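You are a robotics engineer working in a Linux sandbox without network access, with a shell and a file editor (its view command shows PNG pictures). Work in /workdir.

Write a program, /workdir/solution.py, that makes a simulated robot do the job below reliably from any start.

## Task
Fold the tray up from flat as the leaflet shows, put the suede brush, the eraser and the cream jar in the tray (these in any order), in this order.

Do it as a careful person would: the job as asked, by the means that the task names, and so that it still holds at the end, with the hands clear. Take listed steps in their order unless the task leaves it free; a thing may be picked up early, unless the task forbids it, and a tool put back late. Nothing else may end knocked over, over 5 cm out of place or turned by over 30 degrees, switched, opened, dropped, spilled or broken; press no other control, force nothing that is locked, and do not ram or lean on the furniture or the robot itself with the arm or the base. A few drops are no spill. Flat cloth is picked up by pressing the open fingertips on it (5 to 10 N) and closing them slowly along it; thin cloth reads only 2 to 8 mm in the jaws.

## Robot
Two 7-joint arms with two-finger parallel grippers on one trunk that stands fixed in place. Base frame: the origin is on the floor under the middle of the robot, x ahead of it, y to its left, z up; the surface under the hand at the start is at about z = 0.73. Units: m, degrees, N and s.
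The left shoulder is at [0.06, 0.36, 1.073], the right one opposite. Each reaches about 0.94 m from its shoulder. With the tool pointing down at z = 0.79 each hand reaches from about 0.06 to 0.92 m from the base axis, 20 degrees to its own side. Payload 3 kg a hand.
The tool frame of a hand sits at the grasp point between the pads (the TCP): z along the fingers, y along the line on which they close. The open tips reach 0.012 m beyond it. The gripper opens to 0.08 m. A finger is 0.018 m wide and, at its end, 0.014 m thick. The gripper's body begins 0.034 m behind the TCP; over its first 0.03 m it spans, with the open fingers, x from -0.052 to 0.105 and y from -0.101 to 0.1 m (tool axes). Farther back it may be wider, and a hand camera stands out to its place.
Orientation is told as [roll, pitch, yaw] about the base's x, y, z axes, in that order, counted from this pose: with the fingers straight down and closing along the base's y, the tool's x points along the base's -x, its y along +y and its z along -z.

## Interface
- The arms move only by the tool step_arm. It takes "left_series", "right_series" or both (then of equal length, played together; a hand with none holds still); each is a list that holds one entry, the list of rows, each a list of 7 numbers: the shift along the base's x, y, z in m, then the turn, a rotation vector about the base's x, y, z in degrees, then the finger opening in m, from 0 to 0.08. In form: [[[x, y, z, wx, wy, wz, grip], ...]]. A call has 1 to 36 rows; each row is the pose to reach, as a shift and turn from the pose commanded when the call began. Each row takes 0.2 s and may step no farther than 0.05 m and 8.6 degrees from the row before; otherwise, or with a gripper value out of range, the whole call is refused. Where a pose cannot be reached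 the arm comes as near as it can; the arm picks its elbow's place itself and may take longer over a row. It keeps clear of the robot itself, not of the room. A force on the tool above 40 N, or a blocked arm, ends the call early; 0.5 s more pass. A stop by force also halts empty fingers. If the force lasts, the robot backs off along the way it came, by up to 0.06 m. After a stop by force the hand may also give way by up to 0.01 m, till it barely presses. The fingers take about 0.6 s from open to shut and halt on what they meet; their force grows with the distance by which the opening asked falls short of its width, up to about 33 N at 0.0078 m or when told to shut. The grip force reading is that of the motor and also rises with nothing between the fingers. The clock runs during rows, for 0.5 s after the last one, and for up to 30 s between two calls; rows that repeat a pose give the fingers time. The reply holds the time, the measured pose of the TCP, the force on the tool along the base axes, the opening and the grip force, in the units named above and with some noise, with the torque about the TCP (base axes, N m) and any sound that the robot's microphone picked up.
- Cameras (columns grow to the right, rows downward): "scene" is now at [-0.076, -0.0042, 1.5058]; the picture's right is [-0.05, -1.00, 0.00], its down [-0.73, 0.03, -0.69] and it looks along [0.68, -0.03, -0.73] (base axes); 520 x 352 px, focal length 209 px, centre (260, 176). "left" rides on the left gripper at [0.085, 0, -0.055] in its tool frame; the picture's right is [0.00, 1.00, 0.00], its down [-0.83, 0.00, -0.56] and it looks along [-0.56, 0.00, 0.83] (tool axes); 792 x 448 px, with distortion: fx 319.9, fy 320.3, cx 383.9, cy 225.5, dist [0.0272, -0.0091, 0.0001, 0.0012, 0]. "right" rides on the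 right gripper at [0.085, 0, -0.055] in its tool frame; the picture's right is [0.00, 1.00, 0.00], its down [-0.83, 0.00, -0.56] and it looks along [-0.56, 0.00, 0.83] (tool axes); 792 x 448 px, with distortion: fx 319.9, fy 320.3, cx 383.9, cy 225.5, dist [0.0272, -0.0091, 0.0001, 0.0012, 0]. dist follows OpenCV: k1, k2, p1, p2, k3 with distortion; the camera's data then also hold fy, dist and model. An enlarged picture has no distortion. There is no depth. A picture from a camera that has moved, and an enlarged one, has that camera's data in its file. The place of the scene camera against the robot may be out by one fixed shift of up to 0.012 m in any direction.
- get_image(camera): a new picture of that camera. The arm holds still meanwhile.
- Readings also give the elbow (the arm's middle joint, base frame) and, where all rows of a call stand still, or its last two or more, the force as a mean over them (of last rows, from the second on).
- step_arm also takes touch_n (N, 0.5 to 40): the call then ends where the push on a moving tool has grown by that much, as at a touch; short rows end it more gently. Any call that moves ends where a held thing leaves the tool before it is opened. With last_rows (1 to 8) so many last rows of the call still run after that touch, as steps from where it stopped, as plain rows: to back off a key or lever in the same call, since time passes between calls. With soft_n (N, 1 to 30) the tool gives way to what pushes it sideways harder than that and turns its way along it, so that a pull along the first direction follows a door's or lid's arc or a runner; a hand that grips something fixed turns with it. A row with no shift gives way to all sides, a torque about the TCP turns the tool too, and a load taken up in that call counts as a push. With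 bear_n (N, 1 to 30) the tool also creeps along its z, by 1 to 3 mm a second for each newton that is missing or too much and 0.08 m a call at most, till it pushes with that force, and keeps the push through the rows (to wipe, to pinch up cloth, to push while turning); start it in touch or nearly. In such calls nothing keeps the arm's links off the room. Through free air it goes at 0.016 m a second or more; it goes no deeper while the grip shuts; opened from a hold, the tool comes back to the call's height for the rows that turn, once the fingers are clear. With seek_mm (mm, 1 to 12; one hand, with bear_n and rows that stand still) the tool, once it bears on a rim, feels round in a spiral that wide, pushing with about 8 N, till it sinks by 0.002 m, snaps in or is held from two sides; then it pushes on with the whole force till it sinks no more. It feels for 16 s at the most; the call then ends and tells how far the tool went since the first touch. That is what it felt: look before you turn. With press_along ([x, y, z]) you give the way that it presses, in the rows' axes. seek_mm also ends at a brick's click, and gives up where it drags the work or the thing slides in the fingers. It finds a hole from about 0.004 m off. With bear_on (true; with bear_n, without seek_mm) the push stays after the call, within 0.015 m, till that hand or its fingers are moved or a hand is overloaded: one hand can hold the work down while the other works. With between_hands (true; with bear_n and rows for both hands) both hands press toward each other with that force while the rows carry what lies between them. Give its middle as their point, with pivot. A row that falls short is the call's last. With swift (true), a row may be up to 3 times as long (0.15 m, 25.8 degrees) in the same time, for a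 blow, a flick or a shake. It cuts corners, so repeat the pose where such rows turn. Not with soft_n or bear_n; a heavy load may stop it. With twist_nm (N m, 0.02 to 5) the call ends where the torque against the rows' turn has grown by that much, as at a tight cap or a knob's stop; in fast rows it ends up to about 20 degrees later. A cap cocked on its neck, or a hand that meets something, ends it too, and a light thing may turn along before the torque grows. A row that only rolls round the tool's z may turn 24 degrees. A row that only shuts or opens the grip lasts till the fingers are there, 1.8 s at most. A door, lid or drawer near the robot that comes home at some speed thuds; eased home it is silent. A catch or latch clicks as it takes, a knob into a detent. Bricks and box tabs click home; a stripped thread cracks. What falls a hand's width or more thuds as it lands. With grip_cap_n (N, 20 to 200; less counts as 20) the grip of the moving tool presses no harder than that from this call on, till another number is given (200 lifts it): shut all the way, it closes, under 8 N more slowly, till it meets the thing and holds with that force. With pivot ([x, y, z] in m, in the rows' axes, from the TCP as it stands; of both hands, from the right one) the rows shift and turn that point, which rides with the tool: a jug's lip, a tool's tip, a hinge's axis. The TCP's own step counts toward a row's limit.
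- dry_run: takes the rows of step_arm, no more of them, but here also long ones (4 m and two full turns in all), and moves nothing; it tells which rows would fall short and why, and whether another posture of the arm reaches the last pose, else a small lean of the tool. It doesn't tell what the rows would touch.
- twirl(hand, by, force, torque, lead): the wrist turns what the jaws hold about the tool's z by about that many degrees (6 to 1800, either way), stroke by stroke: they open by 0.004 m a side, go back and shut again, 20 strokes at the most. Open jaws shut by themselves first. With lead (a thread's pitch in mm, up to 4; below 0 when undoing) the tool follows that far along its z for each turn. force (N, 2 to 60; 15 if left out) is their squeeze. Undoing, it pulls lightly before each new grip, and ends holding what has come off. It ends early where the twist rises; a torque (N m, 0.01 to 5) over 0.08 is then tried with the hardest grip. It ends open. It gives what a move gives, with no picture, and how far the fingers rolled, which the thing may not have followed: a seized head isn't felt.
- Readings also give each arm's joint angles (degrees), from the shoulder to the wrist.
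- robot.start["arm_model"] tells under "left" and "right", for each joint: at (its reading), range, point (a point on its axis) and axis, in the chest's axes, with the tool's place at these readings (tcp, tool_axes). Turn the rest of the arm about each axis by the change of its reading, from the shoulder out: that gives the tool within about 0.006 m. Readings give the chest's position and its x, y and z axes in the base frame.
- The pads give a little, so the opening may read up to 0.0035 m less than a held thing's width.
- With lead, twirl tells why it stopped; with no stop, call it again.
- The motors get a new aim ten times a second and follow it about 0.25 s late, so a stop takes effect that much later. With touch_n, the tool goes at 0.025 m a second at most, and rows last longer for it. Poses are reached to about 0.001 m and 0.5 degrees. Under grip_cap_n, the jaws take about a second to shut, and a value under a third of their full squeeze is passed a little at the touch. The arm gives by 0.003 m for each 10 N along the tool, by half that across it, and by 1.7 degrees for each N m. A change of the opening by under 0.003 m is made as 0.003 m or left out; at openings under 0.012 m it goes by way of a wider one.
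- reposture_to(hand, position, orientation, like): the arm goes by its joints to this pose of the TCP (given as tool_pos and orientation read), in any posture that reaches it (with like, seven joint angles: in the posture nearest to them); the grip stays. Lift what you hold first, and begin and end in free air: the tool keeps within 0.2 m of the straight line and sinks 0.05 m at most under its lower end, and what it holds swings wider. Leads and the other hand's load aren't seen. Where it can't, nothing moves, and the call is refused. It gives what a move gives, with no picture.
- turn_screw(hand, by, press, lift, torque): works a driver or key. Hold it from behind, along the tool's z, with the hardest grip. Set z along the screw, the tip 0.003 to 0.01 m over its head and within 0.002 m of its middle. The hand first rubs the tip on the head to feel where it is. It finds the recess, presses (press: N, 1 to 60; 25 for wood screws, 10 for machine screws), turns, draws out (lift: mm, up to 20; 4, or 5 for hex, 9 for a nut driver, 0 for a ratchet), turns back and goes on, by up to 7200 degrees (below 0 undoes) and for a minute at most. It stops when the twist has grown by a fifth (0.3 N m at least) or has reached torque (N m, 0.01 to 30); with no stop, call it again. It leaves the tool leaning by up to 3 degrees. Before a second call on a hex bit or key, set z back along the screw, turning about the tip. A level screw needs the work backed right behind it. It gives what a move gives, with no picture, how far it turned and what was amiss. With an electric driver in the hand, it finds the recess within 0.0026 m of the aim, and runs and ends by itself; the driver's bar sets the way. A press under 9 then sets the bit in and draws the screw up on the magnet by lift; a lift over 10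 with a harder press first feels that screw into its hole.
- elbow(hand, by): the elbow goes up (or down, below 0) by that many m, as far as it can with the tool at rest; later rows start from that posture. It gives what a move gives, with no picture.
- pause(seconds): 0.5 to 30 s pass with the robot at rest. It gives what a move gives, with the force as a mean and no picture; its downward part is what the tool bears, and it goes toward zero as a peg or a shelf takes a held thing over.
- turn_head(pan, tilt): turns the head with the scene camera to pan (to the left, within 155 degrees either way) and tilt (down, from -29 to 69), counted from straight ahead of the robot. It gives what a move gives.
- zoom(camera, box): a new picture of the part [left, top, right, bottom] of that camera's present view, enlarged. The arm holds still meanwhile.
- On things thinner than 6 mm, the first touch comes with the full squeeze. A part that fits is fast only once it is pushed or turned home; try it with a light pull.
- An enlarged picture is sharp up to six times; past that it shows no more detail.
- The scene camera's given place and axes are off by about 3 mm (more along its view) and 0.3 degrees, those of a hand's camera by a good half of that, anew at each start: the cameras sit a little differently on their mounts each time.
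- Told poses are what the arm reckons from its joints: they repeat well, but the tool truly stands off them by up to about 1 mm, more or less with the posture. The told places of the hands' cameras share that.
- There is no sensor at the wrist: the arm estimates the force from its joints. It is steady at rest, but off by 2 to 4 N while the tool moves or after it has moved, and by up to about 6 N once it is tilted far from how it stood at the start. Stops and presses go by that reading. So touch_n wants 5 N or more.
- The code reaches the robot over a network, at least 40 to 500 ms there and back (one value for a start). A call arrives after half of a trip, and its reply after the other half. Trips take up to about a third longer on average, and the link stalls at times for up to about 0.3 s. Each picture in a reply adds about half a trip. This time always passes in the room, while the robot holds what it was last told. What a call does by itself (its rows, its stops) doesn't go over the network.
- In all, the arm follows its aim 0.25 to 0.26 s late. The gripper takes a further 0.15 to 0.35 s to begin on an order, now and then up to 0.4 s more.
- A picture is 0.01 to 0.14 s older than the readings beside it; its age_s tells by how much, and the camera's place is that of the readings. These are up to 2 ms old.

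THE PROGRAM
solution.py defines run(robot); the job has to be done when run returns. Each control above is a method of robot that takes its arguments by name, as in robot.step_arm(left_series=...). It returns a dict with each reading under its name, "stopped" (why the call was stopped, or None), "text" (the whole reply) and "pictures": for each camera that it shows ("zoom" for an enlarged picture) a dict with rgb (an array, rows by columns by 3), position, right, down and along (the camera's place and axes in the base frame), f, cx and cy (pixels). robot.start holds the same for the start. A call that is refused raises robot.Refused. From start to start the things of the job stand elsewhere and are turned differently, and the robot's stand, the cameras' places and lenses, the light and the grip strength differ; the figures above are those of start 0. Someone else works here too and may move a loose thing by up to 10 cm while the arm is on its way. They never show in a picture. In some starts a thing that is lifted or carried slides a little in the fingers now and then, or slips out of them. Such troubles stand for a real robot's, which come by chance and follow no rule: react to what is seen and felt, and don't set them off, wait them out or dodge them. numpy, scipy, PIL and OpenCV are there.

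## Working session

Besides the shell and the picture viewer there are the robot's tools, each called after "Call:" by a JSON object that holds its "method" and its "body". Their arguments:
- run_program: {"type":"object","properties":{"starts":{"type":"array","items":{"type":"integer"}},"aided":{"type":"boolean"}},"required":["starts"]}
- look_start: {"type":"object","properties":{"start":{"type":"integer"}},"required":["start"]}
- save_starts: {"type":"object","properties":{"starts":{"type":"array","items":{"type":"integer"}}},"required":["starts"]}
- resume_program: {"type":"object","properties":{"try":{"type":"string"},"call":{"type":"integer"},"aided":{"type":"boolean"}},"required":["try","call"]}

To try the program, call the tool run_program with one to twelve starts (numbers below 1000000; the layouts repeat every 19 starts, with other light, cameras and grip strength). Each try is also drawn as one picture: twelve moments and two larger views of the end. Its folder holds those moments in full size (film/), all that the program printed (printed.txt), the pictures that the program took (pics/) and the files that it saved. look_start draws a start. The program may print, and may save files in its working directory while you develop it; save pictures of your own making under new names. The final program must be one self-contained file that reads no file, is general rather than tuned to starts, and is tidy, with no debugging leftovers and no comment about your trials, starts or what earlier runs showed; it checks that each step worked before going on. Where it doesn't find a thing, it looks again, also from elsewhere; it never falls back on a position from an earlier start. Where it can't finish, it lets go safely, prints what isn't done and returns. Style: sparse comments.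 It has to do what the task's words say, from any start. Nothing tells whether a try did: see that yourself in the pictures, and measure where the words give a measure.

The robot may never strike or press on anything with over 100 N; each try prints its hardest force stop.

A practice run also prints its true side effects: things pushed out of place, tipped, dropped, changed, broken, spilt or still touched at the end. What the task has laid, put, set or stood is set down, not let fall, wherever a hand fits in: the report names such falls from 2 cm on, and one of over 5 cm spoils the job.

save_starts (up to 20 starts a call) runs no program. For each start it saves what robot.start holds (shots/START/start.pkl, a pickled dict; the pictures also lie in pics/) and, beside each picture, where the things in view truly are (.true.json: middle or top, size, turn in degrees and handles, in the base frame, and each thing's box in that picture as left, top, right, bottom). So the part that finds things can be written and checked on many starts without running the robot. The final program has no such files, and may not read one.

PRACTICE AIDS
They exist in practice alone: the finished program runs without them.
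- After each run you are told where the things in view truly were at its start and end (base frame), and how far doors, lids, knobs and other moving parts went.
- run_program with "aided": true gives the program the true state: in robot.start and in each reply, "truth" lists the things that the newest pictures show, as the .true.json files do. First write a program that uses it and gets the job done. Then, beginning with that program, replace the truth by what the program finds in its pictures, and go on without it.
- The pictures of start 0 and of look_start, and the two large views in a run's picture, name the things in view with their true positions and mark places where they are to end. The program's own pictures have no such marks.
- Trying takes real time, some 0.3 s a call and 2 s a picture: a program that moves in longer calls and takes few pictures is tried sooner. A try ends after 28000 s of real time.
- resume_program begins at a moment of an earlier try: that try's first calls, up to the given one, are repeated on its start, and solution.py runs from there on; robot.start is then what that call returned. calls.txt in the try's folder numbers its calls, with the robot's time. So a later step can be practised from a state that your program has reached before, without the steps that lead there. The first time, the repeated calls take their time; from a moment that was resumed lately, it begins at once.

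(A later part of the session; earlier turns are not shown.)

```bash
cd /workdir && cat src/e_poses.py src/h_run.py dev/hook.py
```

```text
def drag_pose(z):
    """Two fingers on the left end flap, a panel small enough to be turned by them."""
    return touch((0.012, HALF_L + END / 2, z), tool(Y), OPEN)


def seesaw_pose(z):
    """Two fingers on the near wall, where it overhangs the table."""
    return touch((-0.117, -0.055, z), tool(-X, 12), OPEN)


def floor_pose(sx, z):
    """One finger on the floor and one on the end flap, at the other end from the hand that folds long wall sx."""
    x, pitch = (-0.005, 12) if sx > 0 else (0.003, -6)
    return touch((x, -sx * 0.08, z), tool(-X, pitch), OPEN)


def hook_pose(sx, angle):
    """The outer finger under long wall sx: at first with the ledge of its pad, then with its tip."""
    R = tool(sx * Y, np.interp(angle, [55, 90], [8, 18]), sx * X, np.clip(90 - angle, 0, 25))
    r, along = (0.052, LEDGE) if angle <= 65 else (np.interp(angle, [65, 75, 90, 150], [0.035, 0.047, 0.046, 0.038]), 0.011)
    under = np.array([sx * sind(angle), 0, -cosd(angle)]) * CARD / 2
    grip = np.interp(angle, [92, 130], [OPEN, 0.058])
    return touch(wall_point(sx, angle, r, sx * 0.068) + under, R, grip, (0, finger(R, sx * X) * grip / 2, along))


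def pinch_pose(sy, z=0.036, grip=0.0):
    """The near wall between the fingers, at the other end from sy."""
    return touch((-HALF_W, -sy * 0.06, z), tool(-sy * Y, 15), grip)


def ear_pose(sx, sy, angle, gap=0.0):
    """The inner finger on an ear; once that is inside the tray, the outer finger backs the long wall."""
    R = tool(sy * Y, 12)
    along = np.array([-sx * sind(angle), sy * cosd(angle), 0])
    normal = np.array([sx * cosd(angle), sy * sind(angle), 0])
    p = np.array([sx * HALF_W, sy * EAR_Y, 0.036]) + (0.052 if angle <= 90 else 0.0375) * along + (CARD / 2 + gap) * normal
    if angle <= 90:
        grip, back = np.interp(angle, [-20, 50], [0.02, 0.07]), FINGER
    else:
        grip, back = HALF_W + CARD / 2 - abs(p[0]) + np.interp(angle, [105, 130], [0.012, 0.001]), 0
    return touch(p, R, grip, (-PAD / 2, -finger(R, sx * X) * (grip / 2 + back), 0.011))


def flap_point(sy, angle, r):
    """A point on the outside of the inner wall when the end flap is bent by angle in all, and the normal there."""
    def along(a):
        return np.array([0, sy * cosd(a), sind(a)])

    outer = np.interp(angle, [0, 20, 65, 110, 150], [0, 10, 40, 66, 90])
    strip = outer + min(angle - outer - 5 * (angle > 20), 95)
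    p = np.array([0, sy * HALF_L, CARD / 2]) + END * along(outer) + STRIP * along(strip) + r * along(angle)
    return p + CARD / 2 * along(angle - 90), along(angle - 90)


def tip_on(p, normal, R, grip, side):
    return touch(p + normal * FINGER / 2 * abs(normal @ R[:, 1]), R, grip, (0, side * (grip + FINGER) / 2, TIP))


def curl_pose(sy, angle):
    """The outer finger under the end flap."""
    R = tool(-X, 0, sy * Y, np.interp(angle, [110, 170], [25, 12]))
    side, grip = finger(R, sy * Y), np.interp(angle, [100, 170], [0.07, 0.02])
    if angle <= 65:
        return touch(flap_point(sy, angle, 0.0505)[0], R, grip, (0, side * grip / 2, LEDGE))
    return tip_on(*flap_point(sy, angle, np.interp(angle, [65, 90, 150], [0.033, 0.04, 0.043])), R, grip, side)


def roll_pose(sy, angle):
    """The inner finger rolls the flap over while the outer one comes to back the end wall."""
    roll = np.interp(angle, [190, 238], [20, -12])
    R = tool(-X, 0, sy * Y, roll)
    side, (p, normal) = -finger(R, sy * Y), flap_point(sy, angle, 0.044)
    inner = sy * (tip_on(p, normal, R, 0, side).p + TIP * R[:, 2])[1]
    room = HALF_L + CARD / 2 + np.interp(angle, [170, 200], [0.02, 0.0]) - inner
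    grip = 0.065 if angle < 170 else min(0.065, room / cosd(roll) + PAD * max(0, -sind(roll)))
    return tip_on(p, normal, R, grip, side)


def squeeze_pose(sy, grip):
    """Both end walls between the fingers; the hand rights itself as it shuts, which lifts the tabs over the floor."""
    R = tool(-X, 0, sy * Y, np.interp(grip, [0.01, 0.013, 0.021, 0.025, 0.029], [0, -2, -8, -11, -12]))
    return touch((0, sy * (HALF_L + CARD / 2), 0.045), R, grip, (0, finger(R, sy * Y) * max(grip, 0.01) / 2, LEDGE))


def palm_pose(sy, z):
    return touch((0, sy * 0.109, z), tool(-X), 0.03)


def view_pose(y, turn=0.0, height=0.265):
    """A look from above the tray's point y, with the hand turned about it."""
    pose, spin = eye((-0.05, 0, height + 0.0003 * abs(turn)), -19 - abs(turn) / 7), rot(turn * Z)
    return Pose(y * Y + spin @ pose.p, spin @ pose.R, OPEN)


def attempt(job, step, *args, tries=4):
    """Does a step, with fresh starts after trouble; returns the last trouble if it does not work."""
    for _ in range(tries):
        try:
            step(*args)
            return None
        except (Trouble, job.arms.robot.Refused) as trouble:
            reason = str(trouble)
        for _ in range(3):
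            with suppress(Trouble, job.arms.robot.Refused):
                job.rest()
                break
    return reason


def run(robot):
    job = Job(robot)
    plan = [('finding the tray', job.survey), ('laying it ready', job.prepare),
            ('the far long wall', job.long_wall, 1), ('the near long wall', job.long_wall, -1),
            ('the left ears', job.ears, 1), ('the right ears', job.ears, -1),
            ('the right end wall', job.end_wall, -1), ('the left end wall', job.end_wall, 1),
            ('setting it ready', job.fetch_tray)]
    for n, (_, step, *args) in enumerate(plan):
        reason = attempt(job, step, *args)
        if reason:
            print('Not done: %s, and filling the tray (%s).' % (', '.join(name for name, *_ in plan[n:]), reason))
            return
    reasons = {}
    for name in list(ITEMS) * 3:
        reasons[name] = attempt(job, job.put, name, tries=2)
    for name in ITEMS:
        if not job.in_tray(name):
            print('Not done: the %s is not in the tray (%s).' % (name, reasons[name]))


# ---- dev overlay ----
import pickle as _pk, traceback as _tb, time as _time
_S = dict(n=0, T={}, job=None, pics=[], t=0, verbose=0)
def log(*a):
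    with open('log.txt', 'a') as f: print(*a, file=f)
def _true():
    t = _S['T'].get('tray')
    return Frame(*t['centre'][:2], wrap(t['yaw'] - 90)) if t else None
def _angles():
    T = _S['T']; t = T.get('tray')
    if not t: return ''
    swap = {'l': 'r', 'r': 'l', 'f': 'b', 'b': 'f'} if sind(t['yaw']) > 0 else {}
    out = {}
    for n, v in T.items():
        if 'now' in v and abs(v['now']) > 2.5:
            k = ''.join(swap.get(w[0], w[0]) if w in ('left', 'right', 'front', 'back') else w[0] for w in n.split()[1:])
            out[k] = v['now']
    return ' '.join('%s=%.0f' % kv for kv in sorted(out.items()))
class _Robot:
    def __init__(s, r):
        s.r = r; s.start = r.start; s.Refused = r.Refused; s.note(r.start)
    def note(s, r):
        for t in r.get('truth') or []: _S['T'][t['name']] = t
        _S['t'] = r.get('time', _S['t'])
    def __getattr__(s, name):
        def call(**kw):
            r = getattr(s.r, name)(**kw); _S['n'] += 1; s.note(r)
            if 'left_joint angles' in r: _S.setdefault('J', []).append((_S['n'], _S.get('step'), {h: (r[h + '_joint angles'], r[h + '_tool_pos'], r[h + '_orientation'], r[h + '_wrist_force'], r[h + '_elbow']) for h in ('left', 'right')}))
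            if name in ('reposture_to', 'elbow'): log('  #%d' % _S['n'], name, kw['hand'], np.round(r[kw['hand'] + '_joint angles']))
            if r.get('stopped'): log('  #%d STOP' % _S['n'], r['stopped'].replace('(the readings are from after the stop)', '').replace('; the commanded pose is now the measured one', '').replace('the force on the tool passed its limit at', 'FORCE'))
            for l in r['text'].split('\n'):
                if 'out of reach' in l or 'heard' in l: log('  #%d' % _S['n'], l[:200])
            if name in ('get_image', 'zoom'):
                for c in r['pictures'].values():
                    c['n'] = _S['n']
                    _S['pics'].append(dict(n=_S['n'], cam={k: v for k, v in c.items() if k != 'rgb'}, truth=r.get('truth')))
            return r
        return call
def _wrap(owner, name, after=None, before=None):
    f = getattr(owner, name) if not isinstance(owner, dict) else owner[name]
    def g(*a, **k):
        if before: before(*a, **k)
        r = f(*a, **k)
        if after: after(r, *a, **k)
        return r
    if isinstance(owner, dict): owner[name] = g
    else: setattr(owner, name, g)
def _fmt(f): return '(%.3f %.3f %.1f)' % (*f.origin[:2], f.yaw)
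def _found(r, cam, near, shape, radius, turn):
    t = _true(); f, q = r
    if _S['pics']: _S['pics'][-1].update(near=(*near.origin[:2], near.yaw), walls=dict(shape.walls), closed=set(shape.closed), tucked=set(shape.tucked), radius=radius, turn=turn)
    err = ' err %s %.1f' % (np.round(t.local(f.origin)[:2] * 1000).astype(int), f.yaw - t.yaw) if t else ''
    log('  #%d find r%.2f %s q%.3f%s | %s' % (cam.get('n', 0), radius, _fmt(f), q, err, _angles()))
_wrap(globals(), 'find_tray', _found)
_fl = []
_wrap(globals(), 'flutes', lambda r, *a: _fl.append(r))
_wrap(globals(), 'best_angle', lambda r, *a: log('     angle', r, 'amp %.3f med %.3f' % (max(_fl), np.median(_fl))), lambda *a: _fl.clear())
_wrap(Room, 'spot', lambda r, s, *a: log('  spot', _fmt(r), 'edge', _fmt(s.edge)))
def _moved(r, s, ways, *a, **k):
    if _S['verbose'] and _S['job'].tray:
        t = _true() or _S['job'].tray
        log('    #%d' % _S['n'], *['%s%s F%s w%.0f' % (h[0], np.round(t.local(s.pose(h).p + TIP * s.pose(h).R[:, 2]) * 1000).astype(int), np.round(s.reading[h + '_wrist_force']).astype(int), s.pose(h).grip * 1000) for h in ways], '|', _angles(), _fmt(t))
_wrap(Arms, 'move', _moved)
_wrap(Arms, 'wait', lambda r, s, t: log('    #%d dwelt' % _S['n'], _angles()))
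_wrap(Job, '__init__', lambda r, s, *a: _S.update(job=s))
_wrap(Job, 'calibrate', lambda r, s, h: log('  calib', h, np.round(s.arms.camera_shift[h] * 1000, 1)))
def _item(r, cam, colour, name, allowed):
    t = _S['T'].get(name)
    if r:
        f = Frame(*t['centre'][:2], t['yaw']) if t else r.frame
        log('  #%d %s %s base %.2f err %s %.0f' % (cam.get('n', 0), name, _fmt(r.frame), r.base, np.round(f.local(r.frame.origin)[:2] * 1000).astype(int), wrap(r.frame.yaw - f.yaw)), t and (t['centre'][2], t.get('tilt')))
_wrap(globals(), 'find_item', _item)
_wrap(Job, 'choose_grasp', lambda r, s, n: log('  grasp', np.round(r.p, 3), 'heading %.0f' % heading(r.R), 'tilt %.0f' % np.degrees(np.arccos(-r.R[2, 2])), r.grip))
_wrap(Job, 'choose_slot', lambda r, s, *a: log('  slot', np.round(r.p, 3), 'heading %.0f' % heading(r.R)))
def items_only(robot):
    job = Job(robot); job.walls.update({1: 90, -1: 90}); job.closed |= {1, -1}
    job.survey()
    log(attempt(job, job.fetch_tray))
    for name in ITEMS: log(attempt(job, job.put, name))
class _Done(Exception): pass
def _step(name):
    f = getattr(Job, name)
    def g(s, *a):
        log('#%d t=%.0f == %s %s' % (_S['n'], _S['t'], name, a))
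        if (name, *a) == STOP_AT: raise _Done
        _S['verbose'] = name in VERBOSE; _S['step'] = (name, *a)
        try: return f(s, *a)
        except Exception as e:
            log('  #%d TROUBLE' % _S['n'], repr(e)[:160], '|', _angles())
            if STRICT: raise _Done
            raise
    setattr(Job, name, g)
for _n in ('survey', 'prepare', 'long_wall', 'ears', 'end_wall', 'fetch_tray', 'put', 'check'):
    if hasattr(Job, _n): _step(_n)
STOP_AT = None; VERBOSE = (); STRICT = False; MAIN = run
def run(robot):
    t0 = _time.process_time()
    try: MAIN(_Robot(robot))
    except _Done: pass
    except Exception: log(_tb.format_exc())
    log('#%d t=%.0f cpu=%.0f END' % (_S['n'], _S['t'], _time.process_time() - t0), _angles())
    _pk.dump(_S['pics'], open('pics.pkl', 'wb')); _pk.dump(_S.get('J'), open('joints.pkl', 'wb'))
    if _S['job'] and _S['job'].room: np.save('height.npy', _S['job'].room.height.astype(np.float16))
```

```bash
cd /workdir && sed -n 1,260p src/g_job.py
```

```text
def across(start, goal):
    """A straight way on which the wrist turns through the middle of its range."""
    turns = heading(start.R), heading(goal.R)
    middle = Pose((start.p + goal.p) / 2, rot(np.mean(turns) * Z) @ DOWN, goal.grip)
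    return [middle, goal] if np.ptp(turns) > 150 else [goal]


class Job:
    """The steps of the job. Each one looks first, so it can be begun again after trouble."""

    def __init__(self, robot):
        self.arms = Arms(robot)
        self.tray = Frame(0.6, 0.0)
        self.room = self.holder = self.wood = self.load = None
        self.seen, self.curled, self.checked = {}, set(), False
        self.walls, self.tucked, self.closed = self.shape = Shape({1: 0.0, -1: 0.0}, set(), set())

    def go(self, hand, *poses, **options):
        self.arms.move({hand: [self.tray.place(pose) for pose in poses]}, **options)

    def parked(self, hand, beside=None):
        side, y = SIDE[hand], (self.tray.origin if beside is None else beside)[1]
        return touch((0.47, side * max(side * y + 0.32, 0.0), TABLE + 0.25), tool(-X), OPEN)

    def travel(self, leeway=0.012, **goals):
        """Up out of the way first, then straight to poses in the base frame."""
        ways = {}
        for hand, goal in goals.items():
            aim = self.arms.aim[hand]
            high = level(aim, max(aim.p[2], TABLE + 0.14))
            ways[hand] = [high, *across(high, level(goal, max(goal.p[2], TABLE + 0.12))), goal]
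        (self.arms.pass_by if len(ways) == 2 else self.arms.move)(ways, leeway=leeway)

    def let_go(self):
        """Both hands free and clear of the work, the one that holds the tray last."""
        if self.load:
            self.arms.sync('right')
            now = self.arms.aim['right']
            if self.arms.pose('right').grip > 0.01:
                self.arms.move({'right': across(now, level(self.load, now.p[2]))}, step=0.03)
                self.arms.lower('right', self.load)
            self.release()
        hands = sorted(SHOULDER, key=lambda name: name == self.holder)
        self.holder = None
        with suppress(Trouble):
            self.withdraw(hands[0])
        for hand in reversed(hands):
            self.withdraw(hand)

    def withdraw(self, hand):
        self.arms.sync(hand)
        if self.arms.aim[hand].p[2] < TABLE + 0.13:
            if self.arms.aim[hand].grip < 0.035:
                self.arms.grip(hand, 0.035)
            self.arms.rise(hand, 0.15)

    def rest(self):
        self.let_go()
        self.travel(0.3, **{hand: self.parked(hand) for hand in SHOULDER})
        for hand in SHOULDER:
            self.arms.reposture(hand, self.parked(hand))

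    def survey(self):
        for x in (0.56, 0.48, 0.62):
            pictures = []
            for pitch in (-5, -34):
                self.travel(**{hand: eye((x, side * 0.22, TABLE + 0.42), pitch) for hand, side in SIDE.items()})
                pictures += [self.arms.picture(hand) for hand in SHOULDER]
            try:
                self.room = Room(pictures)
            except Trouble:
                continue
            finds = [find_tray(cam, Frame(0.6, cam['position'][1]), self.shape, 0.3, 90) for cam in pictures]
            self.tray, evidence = max(finds, key=lambda find: find[1])
            if evidence > 0.05:
                self.wood = table_colour(pictures[1])
                return
        raise Trouble('the table or the tray is not in view')

    def view(self, hand, other, aside, height):
        """A pose for a look at the tray, with the hand turned as far as its reach and the other hand ask for."""
        side = SIDE[hand]
        poses = [self.tray.place(view_pose(side * aside, side * turn, height)) for turn in steps(0, 75, 15)]
        return min(poses, key=lambda pose: stretch(hand, pose) + 2 * max(0.0, 0.095 - apart(pose, other)))

    def look(self, hand, **others):
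        """Finds the tray anew from above and returns the picture."""
        usual = (0.09 if len(self.closed) < 2 or self.holder else 0.03, 0.265, 0.12, 21)
        other = {**self.arms.aim, **others}[HANDS[-SIDE[hand]]]
        for view in (usual, (0.09, 0.34, 0.2, 45), usual, (0.16, 0.3, 0.2, 45), usual):
            aside, height, radius, turn = view
            self.travel(0.1, **{hand: self.view(hand, other, aside, height)}, **others)
            cam = self.arms.picture(hand)
            frame, evidence = find_tray(cam, self.tray, self.shape, radius, turn)
            near = frame.off(self.tray) < 0.04
            if evidence > (0.02 if near else 0.04) * (1 + len(self.closed) / 2):
                self.tray = frame
                if near and view is usual:
                    return cam
        raise Trouble('the tray is not in view')

    def glance(self, hand, **changes):
        """Follows a small shift of the tray, from where the hand is."""
        frame, evidence = find_tray(self.arms.picture(hand), self.tray, self.shape._replace(**changes), 0.016, 9)
        if evidence > 0.025:
            self.tray = frame
        return evidence > 0.025

    def inspect(self, hand):
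        """Looks with the other hand parked, and reads off the long walls' angles."""
        self.rest()
        cam = self.look(hand)
        for sx in self.walls:
            self.walls[sx] = best_angle(cam, self.tray, lambda angle: rim(sx, angle), steps(30, 120, 0.5)) or 0.0

    def bring_to_edge(self):
        """Drags the blank till its near wall overhangs the table."""
        blank = np.vstack([outline(HALF_W, -BLANK_L, BLANK_L), outline(HALF_W + WALL, -0.177, 0.177)])
        poses = {hand: [hook_pose(sx, angle) for angle in (0, 150)] + [floor_pose(-sx, 0.004)] for sx, hand in HANDS.items()}
        poses['left'].append(drag_pose(0.003))
        goal = self.room.spot(self.tray, [0.07], [0], blank, poses)
        for _ in range(7):
            x, y, _ = goal.local(self.tray.origin)
            if abs(x) < 0.011 and abs(y) < 0.02 and abs(goal.yaw - self.tray.yaw) < 4:
                return
            self.travel(left=self.tray.place(drag_pose(0.05)))
            if self.glance('left'):
                self.go('left', drag_pose(0.008))
                self.go('left', drag_pose(0.002), step=0.002)
                self.arms.press('left', 10)
                held = self.tray.relative(self.arms.aim['left'])
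                way = self.room.way(self.tray, self.tray.toward(goal, 1.08), blank)
                self.arms.move({'left': [frame.place(held) for frame in way]},
                               step=0.004, turn=1.5, bear_n=10, press_along=[0, 0, -1])
                self.arms.rise('left', 0.05)
                self.tray = goal
            self.inspect('left')
        raise Trouble("the blank does not come to the table's edge")

    def calibrate(self, hand):
        """A camera sits a little off its told place; two looks with the hand turned between them tell how far."""
        other, finds, turns = HANDS[-SIDE[hand]], [], []
        least = 0 if stretch(hand, self.tray.place(view_pose(0))) < 0.03 else 30
        for turn in (least + 68, least):
            self.travel(0.1, **{hand: self.tray.place(view_pose(0, turn * SIDE[hand])), other: self.parked(other)})
            finds.append(find_tray(self.arms.picture(hand), self.tray, self.shape, 0.03, 6))
            turns.append(self.arms.pose(hand).R)
        (first, one), (second, two) = finds
        error = np.linalg.solve((turns[0] - turns[1])[:2, :2], (first.origin - second.origin)[:2])
        if min(one, two) < 0.04 or np.linalg.norm(error) > 0.01:
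            raise Trouble('the tray has moved')
        self.arms.camera_shift[hand][:2] -= error

    def prepare(self):
        self.inspect('left')
        self.bring_to_edge()
        self.calibrate('right')
        self.calibrate('left')

    def hook_far_wall(self):
        """The right hand tips the blank over the table's edge, so that the left gets a finger under the far side."""
        ready = hook_pose(1, 0)
        far, *near = self.room.edge.local(self.tray.point([(0.13, 0.068, 0), (-0.12, -0.102, 0), (-0.12, -0.008, 0)]))[:, 0]
        down = CARD + 0.036 * min(near) / far
        self.travel(left=self.tray.place(shift(ready, (0.02, 0, 0.06))), right=self.tray.place(seesaw_pose(0.03)))
        self.go('right', seesaw_pose(0.008))
        self.go('right', seesaw_pose(down), step=0.003)
        self.go('left', shift(ready, (0.02, 0, 0.024)), shift(ready, (-0.002, 0, 0.024)), step=0.01)
        self.go('right', seesaw_pose(0.014), step=0.004)
        self.go('right', seesaw_pose(0.04), floor_pose(1, 0.04))

    def bend_wall(self, sx, extra):
        hook, holder = HANDS[sx], HANDS[-sx]
        start = self.walls[sx] - 15 if self.walls[sx] > 35 else 0
        if start == 0 and sx > 0:
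            self.hook_far_wall()
            start = 30
            ready = []
        else:
            ready = [shift(hook_pose(sx, start), (sx * out, 0, 0 if start else -0.006)) for out in (0.025, 0)]
            self.travel(**{hook: self.tray.place(shift(ready[0], 0.03 * Z)), holder: self.tray.place(floor_pose(sx, 0.018))})
        self.go(holder, floor_pose(sx, 0.003), step=0.003)
        self.arms.press(holder, 20, bear_on=True)
        self.holder = holder
        self.go(hook, *ready, step=0.01)
        for a, b in ((start, 90), (92, 130)):
            self.go(hook, *[hook_pose(sx, angle) for angle in steps(a, b, 2)], step=0.008)
            self.glance(hook, walls={**self.walls, sx: 45})
        self.go(hook, *[hook_pose(sx, angle) for angle in steps(132, 150, 2)], step=0.008)
        for angle in steps(153, 174, 3):
            tip = self.arms.pose(hook)
            if (tip.p + TIP * tip.R[:, 2])[2] - TABLE < 0.0235 - extra or self.arms.push(hook) > 25:
                break
            self.go(hook, *[hook_pose(sx, angle)] * 2)
        # A crease keeps about six tenths of the bend that it was held at.
        self.arms.wait(7)
        self.go(hook, *[hook_pose(sx, angle) for angle in (135, 120, 105, 90, 80)], step=0.01)
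        self.let_go()

    def long_wall(self, sx):
        self.inspect(HANDS[sx])
        for extra in (0, 0.002, 0.004, 0.004):
            if self.walls[sx] >= 85:
                return
            depth = self.room.edge.local(self.tray.point((0, -0.068, 0)))[0]
            if self.walls[sx] <= 35 and (sx > 0 or not 0.04 < depth < 0.095):
                self.bring_to_edge()
            self.bend_wall(sx, extra if self.walls[sx] > 35 else 0)
            self.walls[sx] = 45
            self.inspect(HANDS[sx])
        if self.walls[sx] < 78:
            raise Trouble('a long wall does not stay up')

    def extent(self):
        return outline(HALF_W + 0.01, *[sy * (HALF_L if sy in self.closed else BLANK_L) for sy in (-1, 1)])

    def take(self, sy):
        """The hand at the other end from sy takes the near wall."""
        worker, holder = HANDS[sy], HANDS[-sy]
        if self.holder != holder:
            self.rest()
            self.look(worker, **{holder: self.tray.place(pinch_pose(sy, 0.13, 0.05))})
            self.go(holder, pinch_pose(sy, 0.09, 0.05), pinch_pose(sy, grip=0.05), step=0.02)
            self.holder = holder
            self.arms.grip(holder, 0.0)

    def bring(self, sy, poses):
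        """Carries the tray to where each hand has room for its poses."""
        worker, holder = HANDS[sy], HANDS[-sy]
        goal = self.room.spot(self.tray, steps(0.105, 0.225, 0.02), steps(-20, 20, 10), self.extent(), poses)
        if goal.off(self.tray) > 0.015:
            aside = view_pose(sy * 0.12, sy * 45)
            self.travel(0.1, **{worker: self.tray.place(aside)})
            self.arms.sync(holder)
            held = level(self.tray.relative(self.arms.aim[holder]), pinch_pose(sy).p[2])
            frames = [self.tray.toward(goal, t) for t in steps(0, 1, 0.01 / goal.off(self.tray))]
            self.arms.move({holder: [frame.place(shift(held, 0.004 * Z)) for frame in frames] + [goal.place(held)],
                            worker: [frame.place(aside) for frame in frames]})
            self.tray = goal

    def hold(self, sy, poses):
        """Has the tray held down where the hand on side sy has room for poses; returns a picture of it."""
        worker, holder = HANDS[sy], HANDS[-sy]
        self.take(sy)
        self.bring(sy, {worker: poses + [view_pose(sy * 0.09, sy * 30), pinch_pose(-sy)], holder: [pinch_pose(sy)]})
        self.arms.press(holder, 8, bear_on=True)
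        cam = self.look(worker)
        slip = abs(self.tray.local(self.arms.pose(holder).p) - pinch_pose(sy).p)
        if slip[0] > 0.008 or slip[1] > 0.015:
            raise Trouble('the tray has slipped')
        return cam

    def ears(self, sy):
        hand = HANDS[sy]
        cam = self.hold(sy, [ear_pose(sx, sy, angle, 0.012) for sx in (1, -1) for angle in (-35, 40, 90)])
        for attempt in range(4):
            angles = {sx: best_angle(cam, self.tray, lambda angle: ear_top(sx, sy, self.walls[sx], angle), steps(-60, 130, 1)) for sx in (1, -1)}
            todo = [sx for sx, angle in angles.items() if angle is None or angle < 70]
            if not todo:
                self.walls.update({1: 90.0, -1: 90.0})
```

```bash
cd /workdir && sed -n 260,481p src/g_job.py; cat dev/sum.sh; cat dev/v14.py; cat dev/v10.py; cat dev/v5.py
```

```text
                self.walls.update({1: 90.0, -1: 90.0})
                self.tucked.add(sy)
                return
            if attempt == 3:
                raise Trouble('an ear does not stay in')
            for sx in todo:
                start = -40 if angles[sx] is None else min(angles[sx], -20)
                self.travel(**{hand: self.tray.place(ear_pose(sx, sy, start, 0.014))})
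                sweep = [angle for angle in (-20, 0, 20, 40, 60, 75, 90) if angle > start]
                for angles_ in (sweep, (105, 120, 130), (140, 152, 152)):
                    self.go(hand, *[ear_pose(sx, sy, angle) for angle in angles_], step=0.01)
                self.arms.wait(8)
                self.go(hand, *[ear_pose(sx, sy, angle) for angle in (140, 130, 120, 105, 90, 75)], step=0.015)
            cam = self.look(hand)

    def hook_flap(self, sy):
        """The holding hand tilts the tray, so that the other gets a finger under the end flap."""
        hand, ready = HANDS[sy], curl_pose(sy, 0)
        self.travel(**{hand: self.tray.place(shift(ready, (0, sy * 0.02, 0.024)))})
        held = self.tray.relative(self.arms.aim[self.holder])
        pivot, turn = -sy * HALF_L * Y, rot(7 * sy * X)
        self.go(self.holder, Pose(pivot + turn @ (held.p - pivot) + 0.003 * Z, turn @ held.R, 0.0), step=0.004, turn=1)
        self.go(hand, shift(ready, (0, -sy * 0.002, 0.024)), step=0.008)
        self.go(self.holder, shift(held, 0.002 * Z), step=0.004, turn=1)
        self.arms.press(self.holder, 8, bear_on=True)

    def end_wall(self, sy):
        hand = HANDS[sy]
        self.hold(sy, [shift(curl_pose(sy, 0), (0, sy * 0.02, 0.024)), curl_pose(sy, 170), squeeze_pose(sy, 0.029)])
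        if sy not in self.curled:
            self.hook_flap(sy)
            self.go(hand, *[curl_pose(sy, angle) for angle in steps(20, 190, 5)], step=0.008)
            self.arms.wait(4)
            self.curled.add(sy)
            self.arms.clicks = 0
            self.go(hand, *[curl_pose(sy, angle) for angle in steps(180, 90, 15)], step=0.02)
            self.look(hand)
        self.travel(**{hand: self.tray.place(shift(roll_pose(sy, 90), sy * 0.015 * Y))})
        self.go(hand, *[roll_pose(sy, angle) for angle in steps(90, 238, 2.5)], step=0.008)
        for _ in range(3):
            for grip in (0.029, 0.025, 0.021, 0.017, 0.013, 0.01, 0.007):
                self.go(hand, *[squeeze_pose(sy, grip)] * 2)
            for down in (0.003, 0.006, 0.009, 0.012, 0.014):
                self.go(hand, *[shift(squeeze_pose(sy, 0.007), -down * Z)] * 2)
                if self.arms.clicks >= 2 or self.arms.push(hand) > 25:
                    break
            if self.arms.clicks:
                break
            self.arms.grip(hand, 0.025)
        self.arms.grip(hand, 0.03)
        if self.arms.clicks:
            for z in (0.018, 0.014, 0.011, 0.008, 0.005):
                self.go(hand, *[palm_pose(sy, z)] * 2, step=0.002)
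                if self.arms.push(hand) > 24:
                    break
        self.arms.rise(hand, 0.14)
        if self.arms.clicks < 2:
            raise Trouble('the tabs did not click home')
        self.closed.add(sy)

    def fetch_tray(self):
        """Brings the tray to where the right hand can fill it."""
        poses = [touch((x, 0.04, 0.09), DOWN, OPEN) for x in (-0.04, 0.05)]
        if self.holder or max(stretch('right', self.tray.place(pose)) for pose in poses) > 0.06:
            self.take(1)
            self.bring(1, {'right': poses + [pinch_pose(1)]})
            self.let_go()
            self.checked = False

    def note_items(self, cam):
        """Looks for all the things in a picture of the right hand's camera; returns the names of those found."""
        colour, leaflet = colours(cam) - self.wood, self.room.crowding(self.room.leaflet, 0.01)

        def allowed(p):
            return self.room.edge.local(p)[0] > 0 and leaflet(p[None]) < 0.03

        finds = {name: find_item(cam, colour, name, allowed) for name in ITEMS}
        finds = {name: find for name, find in finds.items() if find}
        self.seen.update(finds)
        return set(finds)

    def in_tray(self, name):
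        return name in self.seen and np.all(abs(self.tray.local(footprint(name, self.seen[name].frame))[:, :2]) < INSIDE + 0.004)

    def look_down(self, p, height):
        """Takes a picture from as nearly straight above p as the right arm can."""
        leaflet = self.room.crowding(self.room.leaflet)
        inward = np.append(SHOULDER['right'] - p[:2], 0) / np.linalg.norm(SHOULDER['right'] - p[:2])
        views = [(back, Frame(*(p + back * inward)[:2], turn).place(eye(height * Z, -28)))
                 for back in (0, 0.03, 0.06, 0.1) for turn in steps(-120, 120, 30)]
        _, pose = min(views, key=lambda view: 0.03 * view[0] + awkward('right', view[1]) + leaflet(hand_points(view[1])))
        self.travel(0.3, right=pose, left=self.parked('left', np.maximum(p, self.tray.origin)))
        return self.note_items(self.arms.picture('right'))

    def seek(self, name):
        """Finds a thing and looks at it from straight above."""
        places = [(0.66, -0.22), (0.62, 0.0), (0.6, -0.42), (0.8, -0.25), (0.5, -0.15), (0.6, 0.25)]
        for _ in range(12):
            if name in self.seen:
                was = self.seen.pop(name).frame.origin
                if name in self.look_down(was, 0.25) and np.linalg.norm(self.seen[name].frame.origin - was) < 0.03:
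                    return self.seen[name]
            elif places:
                self.look_down(np.array([*places.pop(0), TABLE]), 0.38)
        raise Trouble('the %s is not in view' % name)

    def choose_grasp(self, name):
        """The best grasp on a thing, in its own frame and as if it stood on the table."""
        item, (frame, base) = ITEMS[name], self.seen[name]
        others = {other: sighting for other, sighting in self.seen.items() if other != name}
        leaflet = self.room.crowding(self.room.leaflet)
        turns = steps(0, 345, 15) if name == 'cream jar' else (0, 180)
        reach = (item.length - item.width) / 2

        def cost(grasp):
            pose = frame.place(shift(grasp, base * Z))
            points = hand_points(pose)
            room = min(gap_to_items(points, others), gap(points, self.tray, INSIDE + 0.01, RIM))
            plain = 0.05 * np.linalg.norm((grasp.p + TIP * grasp.R[:, 2])[:2]) + 0.02 * np.linalg.norm(grasp.R[:2, 2])
            return max(0.0, 0.006 - room) + leaflet(points) + awkward('right', pose) + plain

        grasps = [touch((x, 0, item.hold), rot(turn * Z) @ tool(-X, pitch), item.width + spare)
                  for x in np.unique(np.linspace(-reach, reach, 7)) for turn in turns for pitch in (0, -8, 8, -16, 16)
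                  for spare in (0.026, 0.014)]
        return min(grasps, key=cost)

    def choose_slot(self, name, grasp):
        """The hand's pose, in the tray's frame, that sets a thing down clear of the walls and of the others."""
        item = ITEMS[name]
        others = {other: sighting for other, sighting in self.seen.items() if other != name and self.in_tray(other)}
        along = (grasp.p + TIP * grasp.R[:, 2])[0] * np.sign(-grasp.R[0, 0])
        upright = touch((along, 0, RIM - 0.044), DOWN, item.width + 0.008)
        x0, y0, turn0 = item.slot

        def cost(slot):
            frame = Frame(*self.tray.point((*slot[:2], 0))[:2], self.tray.yaw + slot[2])
            pose, foot = frame.place(upright), footprint(name, frame)
            points = hand_points(pose)
            low = self.tray.local(points[points[:, 2] < TABLE + RIM])
            room = min(gap_to_items(np.vstack([points, foot]), others), (INSIDE - abs(low[:, :2])).min(),
                       (INSIDE - abs(self.tray.local(foot)[:, :2])).min() - 0.008)
            usual = 0.02 * np.hypot(slot[0] - x0, slot[1] - y0) + 0.001 * abs(sind(slot[2] - turn0))
            return max(0.0, 0.004 - room) + usual + awkward('right', pose)

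        x, y, turn = min([(x0 + dx, y0 + dy, turn) for dx in steps(-0.07, 0.07, 0.005) for dy in steps(-0.12, 0.12, 0.005)
                          for turn in (0, 90, -90) if abs(x0 + dx) < 0.04 and abs(y0 + dy) < 0.07], key=cost)
        return shift(Frame(x, y, turn).place(upright), -TABLE * Z)

    def release(self):
        self.load = None
        self.arms.sync('right')
        self.arms.grip('right', min(OPEN, self.arms.pose('right').grip + 0.011))
        self.arms.rise('right', 0.12)

    def pick(self, name):
        item = ITEMS[name]
        for _ in range(3):
            frame, base = self.seek(name)
            grasp = self.choose_grasp(name)
            pose = frame.place(shift(grasp, base * Z))
            self.travel(right=shift(pose, 0.07 * Z))
            seen = dict(self.seen)
            if name in self.note_items(self.arms.picture('right')) and \
                    np.linalg.norm(self.seen[name].frame.origin - frame.origin) < 0.015:
                self.seen = seen
                break
        else:
            raise Trouble('the %s does not stay where it was seen' % name)
        self.arms.move({'right': [shift(pose, 0.045 * Z)]})
        if self.arms.lower('right', pose) > item.height - item.hold - 0.005:
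            raise Trouble('the fingers have met something on the way to the %s' % name)
        self.arms.grip('right', 0.0, grip_cap_n=25)
        self.load = pose._replace(grip=0.0)
        if not 0.6 * item.width < self.arms.pose('right').grip < item.width + 0.008:
            raise Trouble('the %s is not between the fingers' % name)
        return grasp

    def carry(self, slot):
        """Sets the load into its slot; where the tray seems to have moved, the left hand looks for it first."""
        start, sure = self.arms.aim['right'], False
        for _ in range(3):
            over = self.tray.place(level(slot, start.p[2] - TABLE))
            self.arms.move({'right': across(start, over)}, step=0.03, holding=True)
            if sure or find_tray(self.arms.picture('right'), self.tray, self.shape, 0.1, 15)[0].off(self.tray) < 0.011:
                if self.arms.lower('right', self.tray.place(slot), holding=True) < 0.02:
                    return
                self.arms.move({'right': [over]}, holding=True)
            self.arms.move({'right': across(over, start)}, step=0.03, holding=True)
            was = self.tray
            self.look('left')
            self.travel(left=self.parked('left'))
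            sure = self.tray.off(was) < 0.011
        raise Trouble('the way into the tray is not free')

    def put(self, name):
        if not self.checked:
            self.check()
        if self.in_tray(name):
            return
        self.fetch_tray()
        self.checked = False
        item, grasp = ITEMS[name], self.pick(name)
        slot = self.choose_slot(name, grasp)._replace(grip=0.0)
        del self.seen[name]
        dip = item.length / 2 * np.linalg.norm(grasp.R[:2, 2])
        lifted = level(self.arms.aim['right'], TABLE + RIM + 0.02 + item.hold + TIP + dip)
        self.arms.move({'right': [lifted]}, step=0.02, holding=True)
        self.carry(slot)
        self.release()
        self.check()
        if not self.in_tray(name):
            raise Trouble('the %s is not in the tray' % name)

    def check(self):
        """Looks at the tray and at what lies in it."""
        self.let_go()
        self.seen = {name: sighting for name, sighting in self.seen.items() if not self.in_tray(name)}
        cam = self.look('right', left=self.parked('left'))
        self.note_items(cam)
        self.checked = True


# usage: sum.sh N  (summary of last N runs)
for d in $(ls -d runs/*/ | tail -${1:-1}); do echo "== $d"; grep -E "TROUBLE|STOP|reach|END|Error|error|spot|calib|heard" $d/log.txt | grep -v -E "as was asked|held thing left the tool$|calib|click, click" | sed "s,| [bfl][wb][=e].*,," | cut -c1-${2:-170}; cat $d/printed.txt | head -5; done
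import sys; sys.path.insert(0,'dev')
from v5 import *
ims=[]
for run,ns in (('049_34',(34,36,72)),('047_22',(292,294,290))):
    L=list(cams(run)); wood=S.table_colour(L[1][1])
    for p,c in L:
        if p['n'] in ns:
            col=S.colours(c)-wood
            pale=np.clip((-col[...,1]-0.15)/0.3,0,1)*(col[...,2]>-0.1)
            d=S.dark_lines(c); s=0.003*c['f']/(c['position'][2]-0.76)
            d=cv2.GaussianBlur(d,(0,0),s)
            ims.append(np.uint8(np.dstack([pale*255,(col[...,1]<-0.3)*(col[...,2]>0)*255,np.clip(d*600,0,255)])))
            for t in p['truth']:
                if t['name'] in S.ITEMS:
                    q=np.array([[*t['centre'][:2],t['foot_top_z'][1]]]); print(run,p['n'],t['name'],t['tilt'],S.sample(c,col,q).round(2),S.sample(c,d,q).round(2))
            if p['n']==72: print('label',col[410-230,1000-800].round(2),col[178:182,200:204].mean((0,1)).round(2))
ims=[cv2.resize(i,None,fx=0.6,fy=0.6) for i in ims]
cv2.imwrite('dev/t.png',np.vstack([np.hstack(ims[:3]),np.hstack(ims[3:])]))
import sys; sys.path.insert(0,'dev')
from v5 import *
import see_only as N
# item finder on all right-camera pictures: misses and bad finds
for run in sys.argv[1:]:
    L=list(cams(run)); wood=S.table_colour(L[1][1]); st={n:[0,0,0] for n in N.ITEMS}; last={}
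    for p,c in L:
        for t in p['truth'] or []: last[t['name']]=t
        if 'right' not in c['file'] or len(p.get('closed',(1,2)))<2: continue
        col=N.colours(c)-wood
        for name in N.ITEMS:
            t=[t for t in p['truth'] or [] if t['name']==name]
            r=N.find_item(c,col,name,lambda q:True)
            T=last.get(name); held=T and T['centre'][2]>0.78
            if held: continue
            if r:
                f=N.Frame(*T['centre'][:2],T['yaw']) if T else N.Frame(0,0)
                e=f.local(r.frame.origin)[:2]*1000; a=0 if name=='cream jar' else N.wrap(r.frame.yaw-f.yaw)
                d=np.linalg.norm(c['position'][:2]-f.origin[:2])
                st[name][0]+=1
                if np.hypot(*e)>(6 if d<0.04 else 20) or abs(a)>(5 if d<0.04 else 25): st[name][1]+=1; print(run,p['n'],name,'err',e.round(),round(a),'d %.2f'%d,'base',r.base,T and T['centre'])
            elif t:
                px=N.project(c,np.array(t[0]['centre']))
                if 80<px[0]<712 and 50<px[1]<270: st[name][2]+=1; print(run,p['n'],name,'MISS',px.round(),'h %.2f'%(c['position'][2]-0.73))
    print(run,st)
import sys,glob,pickle,cv2,numpy as np
sys.path.insert(0,'.'); sys.path.insert(0,'dev')
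from lib import load
import solution as S
def cams(run):
    run=run.replace("_","_start") if "_" in run and "start" not in run else run
    d=(glob.glob('runs/%s/'%run)+glob.glob('runs/%s*/'%run))[0]
    P=pickle.load(open(d+'pics.pkl','rb')); fs=[f for f in sorted(glob.glob(d+'pics/*.png')) if '/000_' not in f]
    assert len(P)==len(fs),(len(P),len(fs))
    for p,f in zip(P,fs):
        c=dict(p['cam']); c['rgb']=cv2.imread(f)[:,:,::-1].copy(); c['file']=f
        yield p,c
def true(p):
    t=[t for t in p['truth'] or [] if t['name']=='tray']
    return S.Frame(*t[0]['centre'][:2],S.wrap(t[0]['yaw']-90)) if t else None
if __name__=='__main__':
    ims=[]
    for run,sel in (('038',(166,171,182)),('039',(2,5,6))):
        for p,c in cams(run):
            if p['n'] in sel:
                t=true(p); g=S.grid(np.arange(0.11,-0.11,-0.0006),np.arange(0.16,-0.16,-0.0006),0.0605)
                o=S.sample(c,c['rgb'],t.point(g)); ims.append(o[:,:,::-1]); print(p['n'],t.local(c['position']).round(3))
    cv2.imwrite('dev/t.png',np.vstack([np.hstack(ims[:3]),np.hstack(ims[3:])]))
```

```bash
cd /workdir; ls runs | tail -20; nproc; free -g
```

```text
045_start4
045_start6
045_start7
045_start8
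045_start9
046_start4
047_start10
047_start13
047_start19
047_start21
047_start22
047_start24
047_start30
047_start34
047_start35
047_start39
047_start4
047_start56
048_start19
049_start34
2
               total        used        free      shared  buff/cache   available
Mem:               3           0           3           0           0           3
Swap:              0           0           0
```

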